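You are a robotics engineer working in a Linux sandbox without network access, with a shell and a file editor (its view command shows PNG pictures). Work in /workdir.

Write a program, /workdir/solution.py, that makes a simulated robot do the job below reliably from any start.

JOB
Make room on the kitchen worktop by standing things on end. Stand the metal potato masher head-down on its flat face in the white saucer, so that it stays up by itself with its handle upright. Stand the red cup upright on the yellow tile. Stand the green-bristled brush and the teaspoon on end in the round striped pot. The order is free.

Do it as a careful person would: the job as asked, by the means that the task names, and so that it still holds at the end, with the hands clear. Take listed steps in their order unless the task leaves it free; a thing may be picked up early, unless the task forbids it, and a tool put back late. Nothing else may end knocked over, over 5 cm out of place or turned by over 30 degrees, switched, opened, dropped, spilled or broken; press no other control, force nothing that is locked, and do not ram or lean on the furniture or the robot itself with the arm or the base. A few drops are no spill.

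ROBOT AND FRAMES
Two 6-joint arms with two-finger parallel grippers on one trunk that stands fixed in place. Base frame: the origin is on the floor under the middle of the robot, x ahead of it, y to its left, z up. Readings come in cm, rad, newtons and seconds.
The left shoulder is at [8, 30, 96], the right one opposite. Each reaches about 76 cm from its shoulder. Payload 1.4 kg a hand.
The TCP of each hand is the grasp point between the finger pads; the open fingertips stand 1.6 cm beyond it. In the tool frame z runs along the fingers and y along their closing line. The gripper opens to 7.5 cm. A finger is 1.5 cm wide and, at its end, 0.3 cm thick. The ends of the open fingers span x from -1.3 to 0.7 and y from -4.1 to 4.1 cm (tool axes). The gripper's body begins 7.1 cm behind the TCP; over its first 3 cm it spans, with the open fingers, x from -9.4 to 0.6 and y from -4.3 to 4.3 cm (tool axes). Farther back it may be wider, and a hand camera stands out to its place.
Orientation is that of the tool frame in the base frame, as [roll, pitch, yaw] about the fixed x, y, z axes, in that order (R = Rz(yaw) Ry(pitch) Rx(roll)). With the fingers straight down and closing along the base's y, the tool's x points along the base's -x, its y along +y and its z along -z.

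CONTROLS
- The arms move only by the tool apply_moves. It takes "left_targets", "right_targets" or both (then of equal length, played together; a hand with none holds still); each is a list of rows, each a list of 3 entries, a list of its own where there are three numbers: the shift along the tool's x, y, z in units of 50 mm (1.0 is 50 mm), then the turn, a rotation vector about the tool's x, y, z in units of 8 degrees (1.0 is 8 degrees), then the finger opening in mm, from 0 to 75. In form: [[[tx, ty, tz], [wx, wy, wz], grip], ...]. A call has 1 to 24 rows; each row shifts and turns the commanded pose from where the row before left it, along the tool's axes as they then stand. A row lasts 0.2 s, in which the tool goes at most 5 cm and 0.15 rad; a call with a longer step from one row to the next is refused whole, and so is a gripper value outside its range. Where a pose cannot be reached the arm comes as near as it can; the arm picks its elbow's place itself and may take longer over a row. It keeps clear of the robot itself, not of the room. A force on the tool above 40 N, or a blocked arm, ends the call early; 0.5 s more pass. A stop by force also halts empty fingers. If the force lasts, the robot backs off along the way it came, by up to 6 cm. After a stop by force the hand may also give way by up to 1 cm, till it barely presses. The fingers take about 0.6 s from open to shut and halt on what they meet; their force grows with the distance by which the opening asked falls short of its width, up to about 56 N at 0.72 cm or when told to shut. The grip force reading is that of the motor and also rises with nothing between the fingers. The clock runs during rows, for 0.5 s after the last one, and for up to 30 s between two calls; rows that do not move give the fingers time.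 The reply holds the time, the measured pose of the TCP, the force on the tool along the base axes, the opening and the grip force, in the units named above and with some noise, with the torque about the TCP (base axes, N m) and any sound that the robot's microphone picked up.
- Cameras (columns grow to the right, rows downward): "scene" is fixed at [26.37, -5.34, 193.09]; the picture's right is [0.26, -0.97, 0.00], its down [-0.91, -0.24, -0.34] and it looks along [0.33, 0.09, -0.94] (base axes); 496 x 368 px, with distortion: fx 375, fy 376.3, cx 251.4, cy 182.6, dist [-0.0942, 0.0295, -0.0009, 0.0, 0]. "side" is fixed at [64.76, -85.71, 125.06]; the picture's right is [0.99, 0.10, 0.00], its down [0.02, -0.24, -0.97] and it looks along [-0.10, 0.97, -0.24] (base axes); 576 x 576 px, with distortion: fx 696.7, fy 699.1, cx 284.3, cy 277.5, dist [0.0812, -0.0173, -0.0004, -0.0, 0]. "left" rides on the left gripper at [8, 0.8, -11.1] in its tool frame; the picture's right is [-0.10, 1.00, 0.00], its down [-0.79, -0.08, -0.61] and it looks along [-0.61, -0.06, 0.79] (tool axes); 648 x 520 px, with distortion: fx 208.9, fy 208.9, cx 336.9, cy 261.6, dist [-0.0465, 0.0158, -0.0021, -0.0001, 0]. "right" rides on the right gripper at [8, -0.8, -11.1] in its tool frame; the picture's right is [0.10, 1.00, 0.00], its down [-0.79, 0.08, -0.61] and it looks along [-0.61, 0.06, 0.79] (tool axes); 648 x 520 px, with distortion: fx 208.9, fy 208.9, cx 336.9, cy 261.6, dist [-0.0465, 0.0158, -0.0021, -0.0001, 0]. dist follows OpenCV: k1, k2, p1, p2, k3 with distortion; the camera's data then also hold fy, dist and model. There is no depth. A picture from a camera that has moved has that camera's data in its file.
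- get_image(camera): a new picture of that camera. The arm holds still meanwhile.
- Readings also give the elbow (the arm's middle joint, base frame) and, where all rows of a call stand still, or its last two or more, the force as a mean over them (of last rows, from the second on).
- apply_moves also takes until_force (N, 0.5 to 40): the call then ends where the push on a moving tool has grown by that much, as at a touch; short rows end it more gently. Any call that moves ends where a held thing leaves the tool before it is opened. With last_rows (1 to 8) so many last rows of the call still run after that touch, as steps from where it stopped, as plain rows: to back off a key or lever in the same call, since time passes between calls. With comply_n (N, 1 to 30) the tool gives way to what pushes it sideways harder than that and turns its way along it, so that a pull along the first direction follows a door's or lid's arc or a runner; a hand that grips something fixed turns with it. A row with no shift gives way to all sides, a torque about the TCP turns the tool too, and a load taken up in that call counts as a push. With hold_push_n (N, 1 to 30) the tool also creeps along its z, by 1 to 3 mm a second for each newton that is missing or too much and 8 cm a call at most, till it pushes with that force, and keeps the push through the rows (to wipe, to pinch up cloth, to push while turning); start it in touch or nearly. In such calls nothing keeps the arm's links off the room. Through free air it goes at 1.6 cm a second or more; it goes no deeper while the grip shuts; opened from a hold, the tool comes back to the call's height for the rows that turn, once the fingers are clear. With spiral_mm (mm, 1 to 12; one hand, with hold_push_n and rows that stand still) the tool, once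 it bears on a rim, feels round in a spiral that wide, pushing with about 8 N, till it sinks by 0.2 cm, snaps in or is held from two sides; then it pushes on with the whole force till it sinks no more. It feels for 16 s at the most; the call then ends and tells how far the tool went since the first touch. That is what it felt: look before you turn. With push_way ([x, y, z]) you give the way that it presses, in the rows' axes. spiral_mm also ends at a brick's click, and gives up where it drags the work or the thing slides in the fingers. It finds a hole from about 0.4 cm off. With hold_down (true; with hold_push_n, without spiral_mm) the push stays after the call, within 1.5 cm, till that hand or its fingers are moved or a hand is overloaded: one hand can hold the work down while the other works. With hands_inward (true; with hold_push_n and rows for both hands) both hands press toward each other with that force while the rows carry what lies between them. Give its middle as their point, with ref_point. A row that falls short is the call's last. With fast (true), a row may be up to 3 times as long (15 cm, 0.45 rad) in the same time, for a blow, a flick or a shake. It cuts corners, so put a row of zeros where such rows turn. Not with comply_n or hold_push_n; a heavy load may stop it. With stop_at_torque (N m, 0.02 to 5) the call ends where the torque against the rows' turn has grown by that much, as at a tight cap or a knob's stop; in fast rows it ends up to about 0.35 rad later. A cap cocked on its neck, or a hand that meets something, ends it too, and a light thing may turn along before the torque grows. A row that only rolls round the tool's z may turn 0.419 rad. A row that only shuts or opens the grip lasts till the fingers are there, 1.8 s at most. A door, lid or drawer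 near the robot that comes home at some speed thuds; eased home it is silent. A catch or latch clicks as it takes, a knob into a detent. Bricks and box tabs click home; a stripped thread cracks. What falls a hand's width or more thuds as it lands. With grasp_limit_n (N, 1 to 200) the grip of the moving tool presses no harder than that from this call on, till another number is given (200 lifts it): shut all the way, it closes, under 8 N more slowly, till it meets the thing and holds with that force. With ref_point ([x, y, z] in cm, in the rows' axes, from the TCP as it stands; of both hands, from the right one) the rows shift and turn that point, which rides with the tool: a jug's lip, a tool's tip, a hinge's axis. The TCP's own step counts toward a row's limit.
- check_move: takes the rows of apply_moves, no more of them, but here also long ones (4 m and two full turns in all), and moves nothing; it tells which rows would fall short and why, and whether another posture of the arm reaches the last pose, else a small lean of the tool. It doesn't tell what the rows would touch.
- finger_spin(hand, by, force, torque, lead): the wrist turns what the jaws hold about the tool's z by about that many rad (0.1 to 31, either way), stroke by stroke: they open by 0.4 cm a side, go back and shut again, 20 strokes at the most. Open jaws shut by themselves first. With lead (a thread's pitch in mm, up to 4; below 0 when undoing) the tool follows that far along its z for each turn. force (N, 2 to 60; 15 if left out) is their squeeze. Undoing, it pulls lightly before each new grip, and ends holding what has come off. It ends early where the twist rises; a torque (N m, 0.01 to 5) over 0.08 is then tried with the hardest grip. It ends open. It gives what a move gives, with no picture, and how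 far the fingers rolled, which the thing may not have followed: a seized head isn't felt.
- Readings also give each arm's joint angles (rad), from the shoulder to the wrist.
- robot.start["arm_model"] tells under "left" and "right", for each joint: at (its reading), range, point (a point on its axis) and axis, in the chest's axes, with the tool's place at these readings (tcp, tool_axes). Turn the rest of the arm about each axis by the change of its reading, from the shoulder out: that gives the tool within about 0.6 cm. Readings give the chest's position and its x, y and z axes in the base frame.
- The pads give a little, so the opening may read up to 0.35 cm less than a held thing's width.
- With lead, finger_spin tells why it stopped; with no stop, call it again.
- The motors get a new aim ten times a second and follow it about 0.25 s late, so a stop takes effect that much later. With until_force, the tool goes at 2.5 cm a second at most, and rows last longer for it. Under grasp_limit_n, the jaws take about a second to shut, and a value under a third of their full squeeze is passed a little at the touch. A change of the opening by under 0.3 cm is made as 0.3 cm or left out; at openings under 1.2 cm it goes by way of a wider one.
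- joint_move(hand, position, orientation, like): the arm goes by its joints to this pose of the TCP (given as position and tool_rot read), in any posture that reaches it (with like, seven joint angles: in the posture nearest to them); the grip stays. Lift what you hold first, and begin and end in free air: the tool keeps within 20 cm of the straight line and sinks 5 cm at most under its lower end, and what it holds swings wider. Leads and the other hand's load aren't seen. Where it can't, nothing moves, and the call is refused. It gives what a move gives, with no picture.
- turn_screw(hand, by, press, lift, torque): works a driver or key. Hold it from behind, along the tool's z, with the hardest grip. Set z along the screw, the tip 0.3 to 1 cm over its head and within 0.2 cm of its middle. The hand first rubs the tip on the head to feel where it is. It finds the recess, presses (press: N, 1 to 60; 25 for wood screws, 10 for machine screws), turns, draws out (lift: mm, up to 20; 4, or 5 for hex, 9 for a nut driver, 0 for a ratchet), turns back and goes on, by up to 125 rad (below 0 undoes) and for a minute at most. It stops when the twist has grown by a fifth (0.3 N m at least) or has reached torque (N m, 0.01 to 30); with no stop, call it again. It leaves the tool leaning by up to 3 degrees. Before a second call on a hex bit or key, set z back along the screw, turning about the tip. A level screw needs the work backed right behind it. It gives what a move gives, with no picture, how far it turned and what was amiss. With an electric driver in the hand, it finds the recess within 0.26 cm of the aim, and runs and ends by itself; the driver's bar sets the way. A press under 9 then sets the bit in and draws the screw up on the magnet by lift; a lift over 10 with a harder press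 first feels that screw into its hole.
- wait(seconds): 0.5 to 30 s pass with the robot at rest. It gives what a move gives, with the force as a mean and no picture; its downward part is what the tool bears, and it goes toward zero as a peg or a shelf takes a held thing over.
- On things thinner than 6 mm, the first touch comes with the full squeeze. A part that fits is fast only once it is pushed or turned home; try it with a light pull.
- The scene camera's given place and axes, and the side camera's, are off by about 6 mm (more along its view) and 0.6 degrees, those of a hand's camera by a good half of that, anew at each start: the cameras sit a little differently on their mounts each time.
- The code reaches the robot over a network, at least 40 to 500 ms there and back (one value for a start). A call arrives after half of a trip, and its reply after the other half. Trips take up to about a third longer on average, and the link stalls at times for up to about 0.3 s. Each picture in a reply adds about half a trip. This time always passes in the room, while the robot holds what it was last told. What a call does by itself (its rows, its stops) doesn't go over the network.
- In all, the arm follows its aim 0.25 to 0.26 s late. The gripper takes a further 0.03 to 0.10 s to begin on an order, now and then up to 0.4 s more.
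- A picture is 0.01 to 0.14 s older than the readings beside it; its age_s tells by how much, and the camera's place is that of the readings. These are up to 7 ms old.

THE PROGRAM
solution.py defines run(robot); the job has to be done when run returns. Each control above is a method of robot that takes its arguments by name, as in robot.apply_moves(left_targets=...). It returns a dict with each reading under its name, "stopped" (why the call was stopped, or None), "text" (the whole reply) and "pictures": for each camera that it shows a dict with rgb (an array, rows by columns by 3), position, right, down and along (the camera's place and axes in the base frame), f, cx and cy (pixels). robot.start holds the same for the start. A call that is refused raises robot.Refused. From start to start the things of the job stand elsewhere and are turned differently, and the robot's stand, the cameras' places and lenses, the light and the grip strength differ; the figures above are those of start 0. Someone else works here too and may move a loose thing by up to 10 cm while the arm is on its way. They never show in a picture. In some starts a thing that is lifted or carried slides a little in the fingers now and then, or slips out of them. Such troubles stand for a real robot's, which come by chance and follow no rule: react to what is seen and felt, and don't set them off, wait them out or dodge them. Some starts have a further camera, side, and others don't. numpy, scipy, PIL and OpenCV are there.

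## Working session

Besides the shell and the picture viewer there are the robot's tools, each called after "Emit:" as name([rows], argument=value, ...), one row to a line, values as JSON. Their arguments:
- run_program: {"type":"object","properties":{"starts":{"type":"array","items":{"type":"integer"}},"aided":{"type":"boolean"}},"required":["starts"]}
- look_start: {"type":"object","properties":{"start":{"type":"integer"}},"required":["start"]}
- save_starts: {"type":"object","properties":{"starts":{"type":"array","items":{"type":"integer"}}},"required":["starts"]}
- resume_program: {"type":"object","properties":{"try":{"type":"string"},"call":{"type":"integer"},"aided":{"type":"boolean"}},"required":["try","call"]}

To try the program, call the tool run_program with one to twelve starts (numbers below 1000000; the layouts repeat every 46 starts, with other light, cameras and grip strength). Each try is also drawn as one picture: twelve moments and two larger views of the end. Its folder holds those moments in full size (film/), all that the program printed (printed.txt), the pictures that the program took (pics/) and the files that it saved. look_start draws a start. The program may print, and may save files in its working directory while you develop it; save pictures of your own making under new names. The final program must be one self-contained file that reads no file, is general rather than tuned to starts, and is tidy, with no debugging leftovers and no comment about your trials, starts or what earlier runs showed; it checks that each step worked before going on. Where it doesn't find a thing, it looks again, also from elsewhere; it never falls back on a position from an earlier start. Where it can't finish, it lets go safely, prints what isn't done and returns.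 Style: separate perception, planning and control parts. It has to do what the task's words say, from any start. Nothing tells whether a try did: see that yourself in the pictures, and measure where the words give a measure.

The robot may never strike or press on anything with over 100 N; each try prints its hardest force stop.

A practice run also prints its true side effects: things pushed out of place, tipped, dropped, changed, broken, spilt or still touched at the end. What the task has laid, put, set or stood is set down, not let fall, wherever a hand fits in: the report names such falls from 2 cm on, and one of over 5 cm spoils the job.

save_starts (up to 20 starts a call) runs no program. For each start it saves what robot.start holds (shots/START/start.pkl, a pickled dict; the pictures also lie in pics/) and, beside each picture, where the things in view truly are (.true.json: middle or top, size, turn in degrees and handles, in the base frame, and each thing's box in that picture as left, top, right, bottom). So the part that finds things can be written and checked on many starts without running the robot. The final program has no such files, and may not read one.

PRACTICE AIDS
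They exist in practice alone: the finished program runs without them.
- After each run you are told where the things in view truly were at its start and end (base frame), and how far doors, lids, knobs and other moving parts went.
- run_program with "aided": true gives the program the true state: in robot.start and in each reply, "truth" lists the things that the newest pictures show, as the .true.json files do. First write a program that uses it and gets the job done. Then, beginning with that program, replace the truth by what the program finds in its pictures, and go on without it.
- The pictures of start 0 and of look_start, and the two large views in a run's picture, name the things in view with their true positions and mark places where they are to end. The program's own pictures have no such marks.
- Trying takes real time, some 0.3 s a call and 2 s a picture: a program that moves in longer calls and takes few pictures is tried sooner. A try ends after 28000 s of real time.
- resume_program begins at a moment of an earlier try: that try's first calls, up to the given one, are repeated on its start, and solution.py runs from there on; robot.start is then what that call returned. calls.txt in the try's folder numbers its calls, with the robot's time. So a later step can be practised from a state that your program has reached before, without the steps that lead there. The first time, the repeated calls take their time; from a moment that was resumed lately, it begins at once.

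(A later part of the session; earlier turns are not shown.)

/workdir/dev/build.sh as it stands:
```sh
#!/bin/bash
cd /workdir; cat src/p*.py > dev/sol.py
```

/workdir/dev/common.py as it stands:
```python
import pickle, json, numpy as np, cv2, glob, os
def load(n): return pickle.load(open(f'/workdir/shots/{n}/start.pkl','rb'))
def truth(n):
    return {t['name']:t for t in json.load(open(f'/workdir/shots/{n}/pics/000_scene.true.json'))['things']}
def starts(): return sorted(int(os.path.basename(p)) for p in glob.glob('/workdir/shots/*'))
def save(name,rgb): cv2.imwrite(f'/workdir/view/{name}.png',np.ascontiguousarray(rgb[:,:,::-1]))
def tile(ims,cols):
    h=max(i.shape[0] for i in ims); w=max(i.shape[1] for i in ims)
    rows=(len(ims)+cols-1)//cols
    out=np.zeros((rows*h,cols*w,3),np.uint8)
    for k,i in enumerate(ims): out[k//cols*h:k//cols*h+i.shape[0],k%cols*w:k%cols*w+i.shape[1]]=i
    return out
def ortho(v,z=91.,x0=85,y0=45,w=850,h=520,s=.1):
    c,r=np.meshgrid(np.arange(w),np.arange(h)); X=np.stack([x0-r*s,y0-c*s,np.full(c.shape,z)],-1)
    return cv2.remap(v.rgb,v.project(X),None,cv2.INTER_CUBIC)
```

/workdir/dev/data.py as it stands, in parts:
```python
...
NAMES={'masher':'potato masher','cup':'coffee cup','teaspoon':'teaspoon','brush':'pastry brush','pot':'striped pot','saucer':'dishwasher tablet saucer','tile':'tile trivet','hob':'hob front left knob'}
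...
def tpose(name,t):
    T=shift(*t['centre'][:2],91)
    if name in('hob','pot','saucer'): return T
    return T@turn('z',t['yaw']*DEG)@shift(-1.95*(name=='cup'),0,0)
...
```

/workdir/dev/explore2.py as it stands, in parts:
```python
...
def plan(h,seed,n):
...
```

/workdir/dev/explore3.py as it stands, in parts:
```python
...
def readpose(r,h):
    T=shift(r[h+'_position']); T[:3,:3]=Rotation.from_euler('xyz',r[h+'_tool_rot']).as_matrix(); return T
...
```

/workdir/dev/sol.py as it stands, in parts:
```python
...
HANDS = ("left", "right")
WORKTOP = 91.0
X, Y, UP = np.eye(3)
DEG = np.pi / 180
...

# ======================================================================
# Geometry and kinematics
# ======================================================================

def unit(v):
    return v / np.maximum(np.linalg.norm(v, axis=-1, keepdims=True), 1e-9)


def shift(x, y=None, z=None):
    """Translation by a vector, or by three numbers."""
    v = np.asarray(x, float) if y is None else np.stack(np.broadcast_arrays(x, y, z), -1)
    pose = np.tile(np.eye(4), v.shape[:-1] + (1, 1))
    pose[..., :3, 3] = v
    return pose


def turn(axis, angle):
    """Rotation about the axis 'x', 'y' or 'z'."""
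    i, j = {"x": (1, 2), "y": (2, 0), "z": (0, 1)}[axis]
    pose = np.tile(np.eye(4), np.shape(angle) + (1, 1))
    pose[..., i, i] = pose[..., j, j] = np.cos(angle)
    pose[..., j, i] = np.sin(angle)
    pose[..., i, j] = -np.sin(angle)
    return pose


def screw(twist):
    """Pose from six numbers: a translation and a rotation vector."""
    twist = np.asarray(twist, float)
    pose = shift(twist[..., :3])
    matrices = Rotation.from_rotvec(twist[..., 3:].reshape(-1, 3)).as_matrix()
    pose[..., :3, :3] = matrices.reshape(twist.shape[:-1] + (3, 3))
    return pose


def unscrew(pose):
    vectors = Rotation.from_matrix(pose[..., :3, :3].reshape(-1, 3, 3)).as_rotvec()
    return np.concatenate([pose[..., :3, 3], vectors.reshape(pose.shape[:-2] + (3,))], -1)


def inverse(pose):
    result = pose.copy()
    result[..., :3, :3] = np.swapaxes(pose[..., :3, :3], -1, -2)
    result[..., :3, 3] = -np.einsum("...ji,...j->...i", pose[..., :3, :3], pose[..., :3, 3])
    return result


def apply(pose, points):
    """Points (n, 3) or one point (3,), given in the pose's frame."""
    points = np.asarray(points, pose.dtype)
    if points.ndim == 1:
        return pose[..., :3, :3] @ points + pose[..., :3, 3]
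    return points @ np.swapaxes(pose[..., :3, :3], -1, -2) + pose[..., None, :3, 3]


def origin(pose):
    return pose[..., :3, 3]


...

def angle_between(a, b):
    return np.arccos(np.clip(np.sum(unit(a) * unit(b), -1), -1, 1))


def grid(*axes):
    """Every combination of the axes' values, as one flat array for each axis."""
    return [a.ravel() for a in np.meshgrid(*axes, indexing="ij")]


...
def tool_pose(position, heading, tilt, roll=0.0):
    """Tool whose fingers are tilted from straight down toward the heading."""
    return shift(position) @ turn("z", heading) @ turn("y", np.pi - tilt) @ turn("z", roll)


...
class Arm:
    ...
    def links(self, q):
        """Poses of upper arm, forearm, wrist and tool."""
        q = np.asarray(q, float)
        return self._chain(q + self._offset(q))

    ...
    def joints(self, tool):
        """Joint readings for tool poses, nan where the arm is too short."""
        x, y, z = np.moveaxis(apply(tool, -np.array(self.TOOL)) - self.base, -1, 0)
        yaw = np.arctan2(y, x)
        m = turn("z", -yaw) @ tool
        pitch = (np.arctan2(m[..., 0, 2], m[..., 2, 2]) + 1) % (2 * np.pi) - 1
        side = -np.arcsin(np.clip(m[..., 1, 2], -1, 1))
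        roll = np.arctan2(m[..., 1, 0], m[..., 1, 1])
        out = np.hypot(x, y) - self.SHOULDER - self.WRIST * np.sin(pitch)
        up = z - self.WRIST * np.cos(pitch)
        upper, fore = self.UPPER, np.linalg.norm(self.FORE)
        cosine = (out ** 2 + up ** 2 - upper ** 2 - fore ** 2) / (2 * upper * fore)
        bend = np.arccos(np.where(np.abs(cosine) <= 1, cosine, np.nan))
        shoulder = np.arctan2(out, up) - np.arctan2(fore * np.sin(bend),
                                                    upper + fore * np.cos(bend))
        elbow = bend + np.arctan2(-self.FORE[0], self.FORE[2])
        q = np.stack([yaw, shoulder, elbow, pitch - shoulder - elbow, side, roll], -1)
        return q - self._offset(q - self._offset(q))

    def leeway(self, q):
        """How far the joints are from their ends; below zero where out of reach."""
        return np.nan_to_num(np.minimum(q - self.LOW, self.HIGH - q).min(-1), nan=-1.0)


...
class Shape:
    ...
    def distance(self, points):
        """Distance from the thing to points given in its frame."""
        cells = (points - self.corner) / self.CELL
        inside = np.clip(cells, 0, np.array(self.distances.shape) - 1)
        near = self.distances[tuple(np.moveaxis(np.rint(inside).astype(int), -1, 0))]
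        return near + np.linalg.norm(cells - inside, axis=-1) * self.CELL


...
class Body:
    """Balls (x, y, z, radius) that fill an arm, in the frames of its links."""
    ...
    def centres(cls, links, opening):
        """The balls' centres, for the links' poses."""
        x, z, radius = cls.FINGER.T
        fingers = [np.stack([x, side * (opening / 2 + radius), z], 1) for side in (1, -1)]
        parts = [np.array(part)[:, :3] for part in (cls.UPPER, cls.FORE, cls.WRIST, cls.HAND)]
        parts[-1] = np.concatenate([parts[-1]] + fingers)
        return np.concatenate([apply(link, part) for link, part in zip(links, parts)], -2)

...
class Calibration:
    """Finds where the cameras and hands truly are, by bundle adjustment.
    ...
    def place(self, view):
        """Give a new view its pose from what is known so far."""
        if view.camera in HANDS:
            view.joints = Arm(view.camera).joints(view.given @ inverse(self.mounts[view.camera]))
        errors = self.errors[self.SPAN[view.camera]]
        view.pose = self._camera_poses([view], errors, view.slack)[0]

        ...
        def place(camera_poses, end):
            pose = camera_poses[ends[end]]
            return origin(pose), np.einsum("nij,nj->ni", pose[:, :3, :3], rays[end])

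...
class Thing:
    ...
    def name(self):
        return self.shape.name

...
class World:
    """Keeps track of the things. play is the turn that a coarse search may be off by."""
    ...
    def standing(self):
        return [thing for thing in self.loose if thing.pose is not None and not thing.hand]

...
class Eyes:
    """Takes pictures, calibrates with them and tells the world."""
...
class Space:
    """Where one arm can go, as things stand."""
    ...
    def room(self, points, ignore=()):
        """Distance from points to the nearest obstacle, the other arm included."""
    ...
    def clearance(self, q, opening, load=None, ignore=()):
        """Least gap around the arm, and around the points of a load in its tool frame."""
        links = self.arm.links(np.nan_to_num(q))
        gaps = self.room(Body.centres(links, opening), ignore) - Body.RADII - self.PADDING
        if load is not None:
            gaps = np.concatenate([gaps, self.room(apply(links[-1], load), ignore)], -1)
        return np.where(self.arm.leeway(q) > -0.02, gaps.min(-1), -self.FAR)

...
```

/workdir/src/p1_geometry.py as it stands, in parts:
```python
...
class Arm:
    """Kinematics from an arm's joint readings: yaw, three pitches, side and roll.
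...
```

View /workdir/start0/pics/000_scene.png

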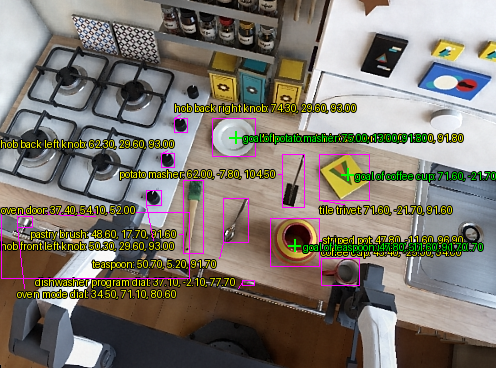

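View /workdir/shots/0/pics/000_side.png

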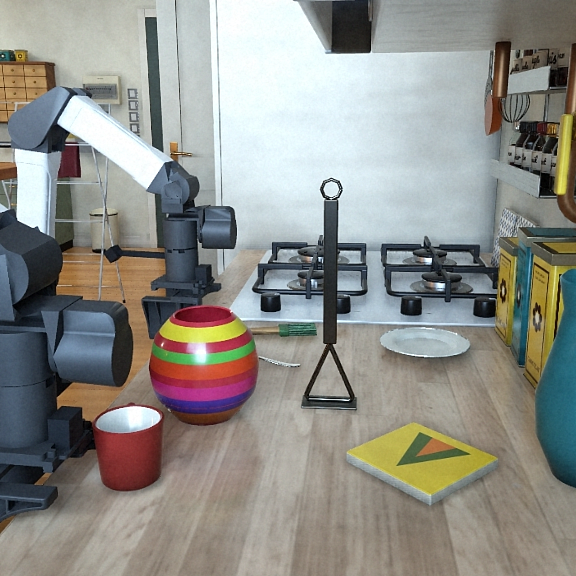

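```bash
cd /workdir/dev && export OMP_NUM_THREADS=1 OPENBLAS_NUM_THREADS=1 && ./build.sh && cat > lay.py <<'E'
from data import *
for n in range(46):
    t=truth(n); k=np.array(t[NAMES['hob']]['centre'][:2]); s=f'{n:2d} k{k.round(0).astype(int)-[50,40]}'.ljust(14)
    for nm in ('cup','tile','teaspoon','brush'):
        if NAMES[nm] in t:
            e=t[NAMES[nm]]; s+=f" | {nm[:3]} {e['centre'][0]:3.0f},{e['centre'][1]:4.0f} {e['yaw']:4.0f}"
        else: s+=' | ---'.ljust(20)
    print(s)
E
python3 lay.py; head -20 cal1.py
```

```text
 0 k[  0 -10]  | cup  43, -25  106 | til  72, -22  136 | tea  51,   5  171 | bru  49,  18   10
 1 k[0 5]      | cup  53, -16 -173 | til  74,   6   87 | tea  45,  22   82 | bru  51,  22  -90
 2 k[0 0]      | cup  56, -23   91 | til  70, -13  144 | tea  54,  12  -27 | bru  51,  30   13
 3 k[0 0]      | cup  56, -24  -77 | til  70, -15 -102 | tea  47,  16 -116 | bru  48,  29   -8
 4 k[ 0 -5]    | cup  53, -29  -67 | til  68, -18   95 | tea  43,  13  -75 | bru  55,  13 -113
 5 k[0 0]      | cup  45, -25  143 | til  67, -10   54 | tea  42,  28  -89 | bru  56,  21  102
 6 k[0 0]      | cup  58, -23  -71 | til  67, -10  -93 | tea  41,  16   33 | bru  58,  17   62
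 7 k[ 0 -5]    | cup  49, -21 -116 | til  66, -15   43 | tea  46,   7 -146 | bru  59,  12  -70
 8 k[0 0]      | cup  53, -23   87 | til  66, -12   30 | tea  39,  23 -102 | bru  54,  20  102
 9 k[0 0]      | cup  50, -20  -87 | til  65, -10  161 | tea  40,  17   80 | bru  61,  21  110
10 k[0 0]      | cup  59, -28  -81 | til  68, -12    8 | tea  43,  21  106 | bru  53,  19  113
11 k[0 0]      | cup  54, -22 -149 | til  67, -12  103 | tea  45,  13  140 | bru  48,  24    5
12 k[-5 -5]    | cup  47, -22   93 | til  62, -22   61 | tea  33,  16   78 | bru  48,  20  -22
13 k[0 0]      | cup  44, -22   21 | til  64, -10  -36 | tea  44,  23  -87 | bru  56,  21 -115
14 k[0 0]      | cup  63, -22  104 | til  68,  -9   21 | tea  43,  24   94 | bru  57,  20  -46
15 k[-5  5]    | cup  58, -17  110 | til  66,  -4 -173 | tea  38,  19 -121 | bru  53,  24 -128
16 k[-5 -5]    | cup  52, -21    3 | til  67,  -5   95 | tea  42,  20   69 | bru  55,  16 -111
17 k[0 0]      | cup  60, -29   -5 | til  64,  -8  -94 | tea  41,  25 -146 | bru  45,  13  174
18 k[0 0]      | cup  63, -28  -30 | til  62,  -8   87 | tea  41,  22  122 | bru  60,  22  112
19 k[0 0]      | cup  50, -28  -10 | til  66, -15  165 | tea  48,  26 -100 | bru  57,  22   96
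20 k[-5 -5]    | cup  56, -30  112 | til  59, -13 -116 | tea  34,  21   81 | bru  52,  15  -62
21 k[-5 -5]    | cup  52, -30  133 | til  66, -13   87 | tea  50,  14 -141 | bru  42,  26  166
22 k[0 0]      | cup  45, -24  -91 | til  70, -12  -79 | tea  39,  14   88 | bru  62,  17 -107
23 k[0 0]      | cup  45, -24  -80 | til  64, -16  -28 | tea  39,  14   86 | bru  61,  17 -100
24 k[0 5]      | cup  52, -20 -131 | til  66,  -7  -71 | tea  38,  21  -90 | bru  57,  22  131
25 k[0 5]      | cup  47, -13 -174 | til  66,  -8  157 | tea  38,  24  -86 | bru  58,  31  -38
26 k[-5  5]    | cup  44, -19   84 | til  61,  -6   88 | tea  35,  28 -105 | bru  53,  29  -75
27 k[-5  5]    | cup  54, -18  159 | til  58,  -4   72 | tea  36,  26   74 | bru  53,  27 -123
28 k[ 0 -5]    | cup  44, -29 -142 | til  67, -15 -169 | tea  44,   9   82 | bru  54,  12  -77
29 k[0 0]      | cup  46, -16 -164 | til  67, -16  -58 | tea  39,  14  101 | bru  49,  20  108
30 k[0 0]      | cup  57, -28  173 | til  69,  -8   59 | tea  43,  14   71 | bru  51,  17  -90
31 k[0 0]      | cup  59, -26  -10 | til  65, -15   -9 | tea  38,  16  -78 | bru  54,  15   24
32 k[-5  5]    | cup  52, -18   89 | til  56,  -3 -178 | tea  39,  28   70 | bru  46,  22  -90
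33 k[0 0]      | cup  44, -21 -179 | til  67, -11   12 | tea  45,  16   17 | bru  49,  27 -169
34 k[-5 -5]    | cup  40, -31  -80 | til  65, -14   96 | tea  34,  20   98 | bru  54,  19  103
35 k[-5 -5]    | cup  39, -28  -67 | til  64, -14  -38 | tea  36,  24  142 | bru  54,  14  -51
36 k[0 0]      | cup  45, -24 -164 | til  67,  -9   -8 | tea  39,  21  -86 | bru  52,  20 -147
37 k[-5 -5]    | cup  52, -23   27 | til  56, -10  -90 | tea  36,  23  -92 | bru  42,  16   88
38 k[  0 -10]  | cup  46, -36 -135 | til  72, -24  102 | tea  40,  14   90 | bru  54,  10   62
39 k[0 0]      | cup  41, -25 -176 | til  67, -11  114 | tea  40,  23 -113 | bru  56,  22 -154
40 k[-5 -5]    | cup  50, -26  134 | til  66, -20  177 | tea  33,  14   82 | bru  49,  12  -82
41 k[0 0]      | cup  50, -29  176 | til  70, -12 -172 | tea  39,  26  -98 | bru  52,  23  143
42 k[0 0]      | cup  65, -18   80 | til  61,  -5  -90 | tea  46,  13  -42 | bru  48,  23    2
43 k[0 0]      | cup  41, -24 -144 | til  67,  -8 -157 | tea  44,  22  -33 | bru  59,  20 -115
44 k[  0 -10]  | cup  51, -33 -116 | til  74,  -8   93 | tea  43,  17  -56 | bru  59,   6  -51
45 k[0 0]      | cup  49, -22  108 | til  70, -16   29 | tea  43,  17   59 | bru  51,  17  -90
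from common import *; from sol import *; import sys,time
np.set_printoptions(precision=2,suppress=True,linewidth=200)
def readpose(r,h):
    T=shift(r[h+'_position']); T[:3,:3]=Rotation.from_euler('xyz',r[h+'_tool_rot']).as_matrix(); return T
def gripmask():
    m=np.zeros((520,648),np.uint8)
    cv2.fillPoly(m,[np.array([(270,225),(295,225),(295,330),(385,330),(385,222),(410,222),(535,340),(490,420),(450,520),(240,520),(200,400),(160,345)])],1)
    return m>0
def calib(run,sel=None):
    st,log=pickle.load(open(run+'/log.pkl','rb'))
    C=Calibration({h:inverse(readpose(st,h))@View(h,st['pictures'][h]).given for h in HANDS})
    for k,r in enumerate(log):
        (c,p),=r['pictures'].items()
        if c=='side' or (sel is not None and k not in sel): continue
        v=View(c,p); v.truth=r.get('truth'); v.k=k
        if c in HANDS: v.hidden=gripmask()
        C.place(v); C.add(v)
    C.adjust([.05,.03,.02,.01,.006,.004,.003,.003,.003]); return C
def report(C):
    for h in HANDS:
```

```bash
cd /workdir/dev && export OMP_NUM_THREADS=1 OPENBLAS_NUM_THREADS=1 && cat > t.py <<'E'
from data import *
np.set_printoptions(precision=4,suppress=True)
st,log,moves=pickle.load(open('../runs/007_start0/log.pkl','rb'))
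A=Arm('right')
for m in moves[::9]:
    r=m[-1]; q=A.joints(readpose(r,'right')); print(m[0],np.array(r['right_joint angles']),q)
print(moves[3][-1]['text'])
print([ (k,type(v).__name__) for k,v in moves[3][-1].items()])
E
python3 t.py; cat ../runs/007_start0/calls.txt | head -12; ls ../runs/007_start0 ../runs/007_start0/film | head -40
```

```text
 [ 0.     0.016  0.     1.747  1.389  1.566 -0.002] [ 0.0004  0.0156  1.7465  1.3905 -0.0046 -0.0032]
grip [-0.115  0.354  0.     1.55  -0.34   1.457  0.   ] [-0.1146  0.3539  1.5501 -0.3409 -0.1126  0.    ]
bfix [-0.215  0.41   0.     1.648 -0.489  1.354  1.569] [-0.2143  0.4097  1.6497 -0.4904 -0.2166  1.5692]
bfix [-0.014  0.372  0.     1.707 -0.506  1.553 -1.574] [-0.0133  0.3713  1.7063 -0.5046 -0.0161 -1.5748]
cfix [-0.072  0.569  0.     1.216 -0.513  2.847 -0.286] [-0.071   0.5682  1.2166 -0.514   1.2766 -0.2876]
dfix [-0.126  0.262  0.     1.375  0.463  1.461 -0.063] [-0.1263  0.2602  1.3787  0.4603 -0.1111 -0.0637]
egoal [0.133 0.611 0.    1.155 0.862 1.639 0.113] [0.1327 0.6109 1.1553 0.8635 0.0681 0.1142]
down91.5 [0.133 0.586 0.    1.3   0.717 1.641 0.113] [0.1327 0.5852 1.3024 0.7171 0.0695 0.1135]
time: 10.6
left_position: [30.62, 29.86, 88.55]
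left_tool_rot: [-3.14, 0.005, 3.13]
left_force: [0.1, -0.1, -0.2]
left_wrist_torque: [-0.01, 0.02, -0.03]
left_grip_width: 7.5
left_grasp_force: 0.0
left_joint angles: [0.005, 0.136, 0.0, 2.065, 0.937, 1.569, -0.005]
left_elbow: [11.59, 30.01, 122.19]
right_position: [66.0, -35.03, 114.02]
right_tool_rot: [-2.62, 1.571, -2.622]
right_force: [0.3, -0.4, 0.9]
right_wrist_torque: [0.03, 0.12, 0.02]
right_grip_width: 7.5
right_grasp_force: 0.1
right_joint angles: [-0.115, 0.354, 0.0, 1.55, -0.33, 1.457, 0.0]
right_elbow: [17.09, -31.29, 120.8]
right joints allow a turn about the tool's z of: [1.92, -1.92]
chest position: [0.01, 0.01, 95.99]
chest axes: [[1.0, 0.0, 0.0], [0.0, 1.0, 0.0], [0.0, 0.0, 1.0]]
[('stopped', 'NoneType'), ('text', 'str'), ('time', 'float'), ('left_position', 'list'), ('left_tool_rot', 'list'), ('left_force', 'list'), ('left_wrist_torque', 'list'), ('left_grip_width', 'float'), ('left_grasp_force', 'float'), ('left_joint angles', 'list'), ('left_elbow', 'list'), ('right_position', 'list'), ('right_tool_rot', 'list'), ('right_force', 'list'), ('right_wrist_torque', 'list'), ('right_grip_width', 'float'), ('right_grasp_force', 'float'), ('right_joint angles', 'list'), ('right_elbow', 'list'), ("right joints allow a turn about the tool's z of", 'list'), ('chest position', 'list'), ('chest axes', 'list'), ('pictures', 'dict')]
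1 2.1 s apply_moves
2 5.5 s apply_moves
3 9.7 s apply_moves
4 10.6 s apply_moves
5 11.5 s apply_moves
6 12.3 s apply_moves
7 13.2 s apply_moves
8 14.1 s apply_moves
9 15.7 s wait
10 15.8 s get_image
11 17.6 s apply_moves
12 17.7 s get_image
../runs/007_start0:
calls.txt
film
film.png
log.pkl
pics
printed.txt
solution.py

../runs/007_start0/film:
00_0s.png
01_11s.png
02_16s.png
03_28s.png
04_40s.png
05_56s.png
06_62s.png
07_76s.png
08_86s.png
09_98s.png
10_104s.png
11_113s.png
```

```bash
cd /workdir && python3 - <<'E'
import re
p='src/p1_geometry.py'; s=open(p).read()
s=s.replace('"""Joint readings for tool poses, nan where the arm is too short."""','"""Joint readings for tool poses; the elbow is beyond its end where the arm is too short."""')
s=s.replace('np.arccos(np.where(np.abs(cosine) <= 1, cosine, np.nan))','np.arccos(np.clip(cosine, -1, 1))')
s=s.replace('return np.nan_to_num(np.minimum(q - self.LOW, self.HIGH - q).min(-1), nan=-1.0)','return np.minimum(q - self.LOW, self.HIGH - q).min(-1)')
s=s.replace('''def angle_between(a, b):''','''def offset(a, b, lever=10.0):
    """How far two poses differ, counting their turn by what it does at a lever's end."""
    twist = unscrew(inverse(a) @ b)
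    return np.linalg.norm(twist[..., :3], axis=-1) + lever * np.linalg.norm(twist[..., 3:], axis=-1)


def angle_between(a, b):''')
open(p,'w').write(s)

p='src/p7_plan.py'; s=open(p).read()
s=s.replace('links = self.arm.links(np.nan_to_num(q))','links = self.arm.links(q)')
s=s[:s.index('# ======================================================================\n# Planning: grasps and placements')]
s+='''# ======================================================================
# Planning: grasps and placements
# ======================================================================

APPROACH, LIFT, RETREAT = 7.0, 3.0, 6.0


@dataclass
class Hold:
    """Ways to grip a thing, with the width that the fingers must pass and a cost.

    tools are the tool's poses in the thing's frame before the fingers shut, seated after.
    Holds of one kind end up seated alike.
    """
    tools: np.ndarray
    seated: np.ndarray
    width: np.ndarray
    cost: np.ndarray
    kind: np.ndarray

    def __getitem__(self, index):
        return Hold(*(values[index] for values in vars(self).values()))

    def cheapest(self):
        """The cheapest possible hold of each kind."""
        order = ranked(self.cost)
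        return self[order[np.sort(np.unique(self.kind[order], return_index=True)[1])]]


def ranked(cost):
    """The numbers of the finite costs, lowest first."""
    return np.argsort(cost)[:np.isfinite(cost).sum()]


def strain(arm, q):
    """A cost that grows toward the joints' ends, and is infinite beyond them."""
    leeway = arm.leeway(q)
    return np.where(leeway > 0.02, 1.5 * np.clip(1 - leeway / 0.3, 0, 1) ** 2, np.inf)


def crowding(gap, least):
    """A cost that grows as a gap narrows, and is infinite below the least."""
    return np.where(gap >= least, 2 * np.clip(1 - (gap - least) / 1.2, 0, 1) ** 2, np.inf)


def spread_for(width):
    """The opening with which the fingers pass over a width."""
    return np.minimum(width + 2.0, 7.5)


def pinches(thing, places, closings, slants, depth=0.0):
    """Holds at places (x, y, z, width, cost), from all round each closing direction.

    closings turn the closing line from the thing's y about its z. slants (a pose and a cost
    each) set the hand askew, which the fingers straighten out as they shut. The place comes to
    lie depth beyond the TCP, or as much more as the worktop demands.
    """
    places = np.array(places, float)
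    skews, skew_costs = map(np.array, zip(*slants))
    p, closing, angle, s = grid(range(len(places)), np.array(closings) * DEG,
                                np.arange(0, 360, 5) * DEG, range(len(slants)))
    aimed = turn("z", closing) @ turn("y", angle)
    tools = shift(places[p, :3]) @ skews[s] @ aimed
    height, down, aslant = (thing.pose @ tools)[:, 2, [3, 2, 1]].T * np.c_[[1, -1, 1]]
    tip_z, tip_radius = Body.FINGER[0, 1:]
    missing = WORKTOP + tip_radius + np.abs(aslant) * places[p, 3] / 2 - height
    depths = np.maximum(depth, tip_z + missing / np.maximum(down, 0.1))
    back = shift(0, 0, -depths)
    hold = Hold(tools @ back, shift(places[p, :3]) @ aimed @ back, places[p, 3],
                places[p, 4] + skew_costs[s], np.arange(len(p)) // len(slants))
    return hold[(depths < 1.5) & (down > -0.1)]


def holds(world, thing):
    """All ways to grip a thing as it lies or stands now."""
    if thing is world.cup:
        return pinches(thing, [(0, 0, 3.8, 6.3, 0), (0, 0, 4.5, 6.3, 0.2), (0, 0, 5.1, 6.4, 0.8)],
                       range(0, 360, 10), [(np.eye(4), 0)], 0.2)
    if thing is world.masher:
        edgewise = abs(thing.pose[2, 1]) > 0.7
        places = [(0, 0, z, 2.0, abs(z - 16) / 10) for z in np.arange(11, 23, 1.5)]
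        return pinches(thing, places, (90, 270) if edgewise else (0, 180),
                       [(turn("z", a * DEG), (a / 25) ** 2) for a in range(-30, 31, 6)])
    slants = [(turn("z", a * DEG) @ turn("x", b * DEG), (a / 12) ** 2 + (b / 8) ** 2)
              for a in (-16, -8, 0, 8, 16) for b in (-14, -7, 0, 7, 14)]
    if thing is world.brush:
        places = [(x, 0, 0.55, 1.9, 0) for x in (-7, -5, -4, -3, -1, 1)]
        places += [(2.2, 0, 0.55, 2.3, 0), (3.2, 0, 0.55, 2.3, 0), (5.2, 0, 0.55, 3.4, 0.5)]
    else:
        places = [(-5.5, 0, 0.18, 0.7, 0.8), (-4.7, 0, 0.27, 0.7, 0.3), (-4, 0, 0.35, 0.7, 0),
                  (-3.2, 0, 0.5, 0.7, 0), (-2.4, 0, 0.63, 0.7, 0), (0, 0, 1.0, 0.45, 0.5),
                  (4.8, 0, 1.0, 2.9, 2)]
    return pinches(thing, places, (0, 180), slants)


def pick_costs(space, thing, poses, hold):
    """What it costs an arm to approach, grip and lift a thing at poses, one for each hold."""
    tools = poses @ hold.tools
    stops = [tools @ shift(0, 0, -back) for back in (0, 2.5, APPROACH)] + [shift(LIFT * UP) @ tools]
    q = space.arm.joints(np.stack(stops, 1))
    cost = strain(space.arm, q).max(1)
    for width in np.unique(hold.width[np.isfinite(cost)]):
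        some = np.flatnonzero((hold.width == width) & np.isfinite(cost))
        opening = spread_for(width)
        into_thing = hold.tools[some] @ inverse(tools[some])
        balls = apply(into_thing[:, None], Body.centres(space.arm.links(q[some, :2]), opening))
        to_thing = thing.shape.distance(balls) - Body.RADII - space.PADDING
        # Judged a little higher too, since the fingertips may touch the worktop.
        raised = space.arm.joints(shift(0.9 * UP) @ tools[some])
        cost[some] += crowding(space.clearance(raised, opening, ignore=[thing]), 0.3)
        cost[some] += crowding(space.clearance(q[some, 0], opening, ignore=[thing]), -0.6) / 10
        cost[some] += crowding(space.clearance(q[some, 2], 7.5, ignore=[thing]), 1.0) / 2
        cost[some] += crowding(to_thing.min((1, 2)), 0.1) / 2
    return cost


@dataclass
class Berth:
    """Where a thing is to stand on a base, coming in from rise above it.

    stances are its upright poses, with costs. Each of the variants is an offset and a lean
    along the hand's heading, a height to let go at, and a cost.
    """
    base: Thing
    floor: float
    rise: float
    stances: list
    variants: np.ndarray

    @property
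    def centre(self):
        return origin(self.base.pose) + self.floor * UP

    def placements(self, thing, hold):
        """Tool poses that set a thing down here: the holds' numbers, the poses and the costs."""
        numbers, tools, costs = [], [], []
        heading, variant = grid(np.arange(-100, 101, 8) * DEG, range(len(self.variants)))
        aside, lean, height, cost = self.variants[variant].T
        for stance, stance_cost in self.stances:
            points = apply(stance, thing.shape.hull)
            foot = points[points[:, 2] < points[:, 2].min() + 0.5]
            low, high = foot.min(0), foot.max(0)
            held = shift(-np.r_[(low + high)[:2] / 2, low[2]]) @ stance @ hold.seated
            forward = held[:, :3, 2] * (1, 1, 0) - 0.01 * held[:, :3, 0]
            facing_ahead = turn("z", -np.arctan2(forward[:, 1], forward[:, 0]))
            raised = height + np.abs(np.sin(lean)) * (high - low)[:2].min() / 2
            spots = shift(self.centre) @ turn("z", heading) @ shift(aside, 0, raised) @ turn("y", lean)
            fitting = np.flatnonzero(held[:, 2, 2] < 0.2)
            tools.append((spots @ (facing_ahead @ held)[fitting, None]).reshape(-1, 4, 4))
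            numbers.append(np.repeat(fitting, len(spots)))
            costs.append(np.tile(cost + stance_cost, len(fitting)))
        return np.concatenate(numbers), np.concatenate(tools), np.concatenate(costs)


def berth(world, thing):
    """Where the job wants a thing."""
    upright = [(np.eye(4), 0)]
    if thing is world.masher:
        return Berth(world.saucer, world.SAUCER_FLOOR, LIFT, upright, np.zeros((1, 4)))
    if thing is world.cup:
        aside, lean = grid((0, -1, -1.8), np.array([0, -6, -12]) * DEG)
        return Berth(world.tile, world.TILE_TOP, LIFT, upright,
                     np.c_[aside, lean, 0 * lean, aside ** 2 + 15 * np.abs(lean)])
    # The spoon is to lean away from the hand, which leaves the near side to the brush.
    ends, best_aside, best_lean = ((0, 1), 0.7, 6 * DEG) if thing is world.spoon else ((1.5, 0), -0.7, 0)
    stances = [(turn("y", side * 90 * DEG), cost) for side, cost in zip((1, -1), ends)]
    aside, lean, height = grid((-0.7, 0, 0.7), np.array([-6, 0, 6]) * DEG, (0.2, 0.8, 1.4))
    cost = np.abs(aside - best_aside) + 5 * np.abs(lean - best_lean) + 1.5 * height
    return Berth(world.pot, world.POT_FLOOR, world.POT_RIM + 1.5, stances,
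                 np.c_[aside, lean, height, cost])


@dataclass
class Layby:
    """Poses on the bare worktop, with costs, in which a thing may be laid down for a new grip."""
    poses: np.ndarray
    costs: np.ndarray
    base, centre, rise = None, WORKTOP * UP, LIFT

    def placements(self, thing, hold):
        numbers, spots = grid(range(len(hold.cost)), range(len(self.poses)))
        return numbers, self.poses[spots] @ hold.seated[numbers], self.costs[spots]


def best_placements(space, thing, place, hold, near=None):
    """The holds with which an arm can set a thing down, cheapest first, and their tool poses."""
    numbers, tools, cost = place.placements(thing, hold)
    q = space.arm.joints(tools)
    cost = cost + hold.cost[numbers] + 0.3 * np.abs(q[:, 4:]).sum(1) + strain(space.arm, q)
    if near is not None:
        cost += 2 * np.abs(q - near).max(1)
    opening = spread_for(np.median(hold.width)) if len(hold.width) else 0

    def along(some, rises, least):
        """The cost of the way in and out for some placements."""
        path = shift(rises[:, None] * UP) @ tools[some, None]
        q = space.arm.joints(np.concatenate([path, tools[some, None] @ shift(0, 0, -RETREAT)], 1))
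        points = apply(path @ inverse(hold.seated[numbers[some], None]), thing.shape.hull[:20])
        points[..., 2] = np.maximum(points[..., 2], place.centre[2] + 1.5)
        gaps = space.clearance(q, opening, ignore=[thing]).min(1)
        return (strain(space.arm, q).max(1) + crowding(gaps, least)
                + crowding(space.room(points, ignore=[thing]).min((1, 2)), 0.2))

    total = np.full(len(cost), np.inf)
    hopeful = ranked(cost)[:12000]
    lift = 0.9 * (place.base is None)
    for some in np.array_split(hopeful, len(hopeful) // 1000 + 1):
        total[some] = cost[some] + along(some, np.array([lift]), 0.3)
    some = ranked(total)[:1500]
    total = cost[some] + along(some, np.linspace(lift, place.rise, int(place.rise // 3) + 1), 0.3)
    order = ranked(total)
    order = order[np.sort(np.unique(numbers[some[order]], return_index=True)[1])]
    return replace(hold[numbers[some[order]]], cost=total[order]), tools[some[order]]


@dataclass
class Plan:
    """One hand takes a thing with a hold and sets it down at a place."""
    hand: str
    hold: Hold
    place: object


class Planner:
    """Chooses hand and hold for a thing. It may go by way of a layby, for a better grip."""

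    DETOUR = 2.5

    def __init__(self, eyes, rests):
        self.eyes, self.world, self.rests = eyes, eyes.world, rests
        self.random = np.random.default_rng(0)

    def _spaces(self):
        """Each arm's free space while the other one rests."""
        arms = self.eyes.calibration.arms
        return [Space(self.eyes, hand, Body.centres(arms[other].links(self.rests[other]), 7.5))
                for hand, other in zip(HANDS, HANDS[::-1])]

    def free_poses(self, thing, count):
        """Poses on the bare worktop that leave room around a thing, lying as it does now."""
        low, high = np.array(self.world.BARE) + self.world.hob.pose[:2, 3]
        places = self.random.uniform(low, high, (count, 2))
        rests = thing.shape.rests
        rest = rests[np.argmax(rests[:, 2, :3] @ thing.pose[2, :3])]
        poses = shift(*places.T, WORKTOP) @ turn("z", self.random.uniform(-np.pi, np.pi, count)) @ rest
        points = apply(poses, thing.shape.hull)
        free = ((points[..., :2] > low + 2.5) & (points[..., :2] < high - 2.5)).all((1, 2))
        for other in self.world.standing():
            if other is not thing:
                free &= other.shape.distance(apply(inverse(other.pose), points)).min(1) > 2.5
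        return poses[free]

    def _layby(self, thing, hold, spaces):
        """The poses from which a thing can best be taken to its berth."""
        poses = self.free_poses(thing, 6000)
        costs = np.full(len(poses), np.inf)
        for space in spaces:
            good = best_placements(space, thing, berth(self.world, thing), hold.cheapest())[0][:25]
            spots, numbers = grid(range(len(poses)), range(len(good.cost)))
            if len(spots):
                picks = pick_costs(space, thing, poses[spots], good[numbers]) + good.cost[numbers]
                costs = np.minimum(costs, picks.reshape(len(poses), -1).min(1))
        best = ranked(costs)[:60]
        return Layby(poses[best], costs[best] + self.DETOUR)

    def plans(self, thing, may_detour):
        """Plans for a thing, cheapest first."""
        hold, spaces = holds(self.world, thing), self._spaces()
        picks = [replace(hold, cost=hold.cost + pick_costs(space, thing, thing.pose, hold)).cheapest()
                 for space in spaces]

        def toward(place):
            found = [best_placements(space, thing, place, pick)[0] for space, pick in zip(spaces, picks)]
            return [Plan(hand, good[n], place) for hand, good in zip(HANDS, found)
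                    for n in range(len(good.cost))]

        plans = toward(berth(self.world, thing))
        if not plans or may_detour and min(plan.hold.cost for plan in plans) > 2 * self.DETOUR:
            plans += toward(self._layby(thing, hold, spaces))
        return sorted(plans, key=lambda plan: plan.hold.cost)


'''
open(p,'w').write(s)
E
cat > dev/plantest.py <<'E'
from data import *
import sol
sol.note=lambda *a:None
MOUNTS={'left':screw([8.04,0.79,-11.09,-0.4965,-0.5473,1.6014]),'right':screw([8.04,-0.78,-11.11,-0.5336,-0.4838,1.4153])}
PARK={h:Arm(h).joints(tool_pose([30,s*47,113],s*35*DEG,45*DEG)) for h,s in(('left',1),('right',-1))}
class M:
    joints=dict(PARK); width={h:7.5 for h in HANDS}
W=World()
def setup(n):
    e=Eyes.__new__(Eyes); e.world=W; e.motion=M; e.calibration=Calibration(MOUNTS); t=truth(n)
    for th in [W.hob]+W.loose:
        th.pose=tpose(th.name,t[NAMES[th.name]]) if NAMES[th.name] in t else None; th.lost=False; th.hand=None
    return e
if __name__=='__main__':
  for n in eval(sys.argv[1]):
    e=setup(n); out=f'{n:2d}'; t0=time.time(); P=Planner(e,PARK)
    for th in (W.masher,W.cup,W.spoon,W.brush):
      out+=' |'
      for k in range(3):
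        pl=P.plans(th,k==0)
        if not pl: out+=f' {th.name[:3]} NONE'; th.pose=shift(75,23,191); break
        pl=pl[0]; H=pl.hold; h=pl.hand
        down=best_placements(Space(e,h),th,pl.place,H[None])[1][0]
        g=th.pose@H.tools; p=origin(H.tools@shift(0,0,1))
        th.pose=down@inverse(H.seated); sk=np.linalg.norm(unscrew(H.tools@inverse(H.seated))[3:])/DEG
        if th in (W.masher,W.cup) and H.cost<2.5: out+=f'{h[0]}{H.cost:.1f}'
        else: out+=f' {h[0]}{H.cost:.1f} t{np.arccos(-g[2,2])/DEG:.0f}>{np.arccos(-down[2,2])/DEG:.0f}@{p[2] if th in(W.masher,W.cup) else p[0]:.1f}{"^" if down[2,0]>0 else ""}s{sk:.0f}'
        if pl.place.base: break
        out+=f' =>({th.pose[0,3]:.0f},{th.pose[1,3]:.0f},{np.arctan2(th.pose[1,0],th.pose[0,0])/DEG:.0f})'
    print(out,round(time.time()-t0),flush=True)
E
cd dev && export OMP_NUM_THREADS=1 OPENBLAS_NUM_THREADS=1 && ./build.sh && (python3 plantest.py "(0,1,2,12,14,22)" > a.txt 2>&1 & python3 plantest.py "(7,23,31,33,44,3)" > b.txt 2>&1; wait) ; cat a.txt b.txt
```

```text
 0 |l1.3 |r0.5 | r6.9 t30>54@4.6s8 | l5.3 t12>100@3.2s11 29
Traceback (most recent call last):
  File "/workdir/dev/plantest.py", line 20, in <module>
    pl=P.plans(th,k==0)
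  File "/workdir/dev/sol.py", line 1516, in plans
    plans += toward(self._layby(thing, hold, spaces))
             ~~~~~~^^^^^^^^^^^^^^^^^^^^^^^^^^^^^^^^^^
  File "/workdir/dev/sol.py", line 1510, in toward
    found = [best_placements(space, thing, place, pick)[0] for space, pick in zip(spaces, picks)]
             ~~~~~~~~~~~~~~~^^^^^^^^^^^^^^^^^^^^^^^^^^^
  File "/workdir/dev/sol.py", line 1424, in best_placements
    numbers, tools, cost = place.placements(thing, hold)
                           ~~~~~~~~~~~~~~~~^^^^^^^^^^^^^
  File "/workdir/dev/sol.py", line 1419, in placements
    return numbers, self.poses[spots] @ hold.seated[numbers], self.costs[spots]
                    ~~~~~~~~~~^^^^^^^
IndexError: arrays used as indices must be of integer (or boolean) type
Traceback (most recent call last):
  File "/workdir/dev/plantest.py", line 20, in <module>
    pl=P.plans(th,k==0)
  File "/workdir/dev/sol.py", line 1516, in plans
    plans += toward(self._layby(thing, hold, spaces))
             ~~~~~~^^^^^^^^^^^^^^^^^^^^^^^^^^^^^^^^^^
  File "/workdir/dev/sol.py", line 1510, in toward
    found = [best_placements(space, thing, place, pick)[0] for space, pick in zip(spaces, picks)]
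             ~~~~~~~~~~~~~~~^^^^^^^^^^^^^^^^^^^^^^^^^^^
  File "/workdir/dev/sol.py", line 1424, in best_placements
    numbers, tools, cost = place.placements(thing, hold)
                           ~~~~~~~~~~~~~~~~^^^^^^^^^^^^^
  File "/workdir/dev/sol.py", line 1419, in placements
    return numbers, self.poses[spots] @ hold.seated[numbers], self.costs[spots]
                                        ~~~~~~~~~~~^^^^^^^^^
IndexError: arrays used as indices must be of integer (or boolean) type
```

```bash
cd /workdir && sed -i 's/grid(range(len(hold.cost)), range(len(self.poses)))/grid(np.arange(len(hold.cost)), np.arange(len(self.poses)))/; s/grid(range(len(poses)), range(len(good.cost)))/grid(np.arange(len(poses)), np.arange(len(good.cost)))/' src/p7_plan.py && cd dev && export OMP_NUM_THREADS=1 OPENBLAS_NUM_THREADS=1 && ./build.sh && (python3 plantest.py "(0,1,2,12,14,22)" > a.txt 2>&1 & python3 plantest.py "(7,23,31,33,44,3)" > b.txt 2>&1; wait) ; cat a.txt b.txt
```

```text
 0 |l1.3 |r0.5 | r6.9 t30>54@4.6s8 | l5.3 t12>100@3.2s11 28
 1 |l1.0 | l7.1 t60>66@4.7s0 | l6.4 t12>94@-4.6s7 | l4.1 t12>100@3.2s7 29
 2 |l1.0 |r0.7 | l6.1 t45>45@-3.3s0 =>(46,-23,-49) r2.3 t25>59@-5.7s0 | l6.2 t35>35@-3.0s0 =>(42,-18,-76) r2.3 t5>95@3.2s0 35
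12 |l1.0 |r0.4 | l3.4 t0>84@-5.5s0 | l5.1 t12>94@3.2s11 23
14 |l1.0 |r0.5 | l4.0 t7>84@-5.5s7 | l6.2 t30>30@2.2s0 =>(41,21,-88) l2.1 t5>95@3.2s0 22
22 |l1.0 |r0.5 | l4.9 t9>89@-5.5s11 | l10.1 t24>70@1.1s21 18
 7 |l1.1 |r0.4 | l6.5 t30>60@4.6s0 | l5.3 t25>71@-5.0s0 29
23 |l1.0 |r0.4 | l4.5 t7>84@-5.5s11 | l9.5 t28>65@-3.1s21 23
31 |l1.0 |r0.4 | l2.3 t25>59@-5.7s0 | l6.1 t21>70@-7.1s11 25
33 |l1.0 |r0.4 | l4.0 t25>59@-5.7s8 | l5.5 t20>20@-4.0s0 =>(42,15,98) l1.6 t20>70@3.2s0 30
44 |l1.3 | r5.8 t60>66@4.7s0 | l4.1 t20>70@-5.6s8 | l7.1 t30>30@-4.0s0 =>(40,9,-86) l3.1 t10>100@5.2s0 32
 3 |l1.0 |r0.5 | l4.6 t7>84@-5.5s7 | l3.3 t10>100@3.2s0 9
```

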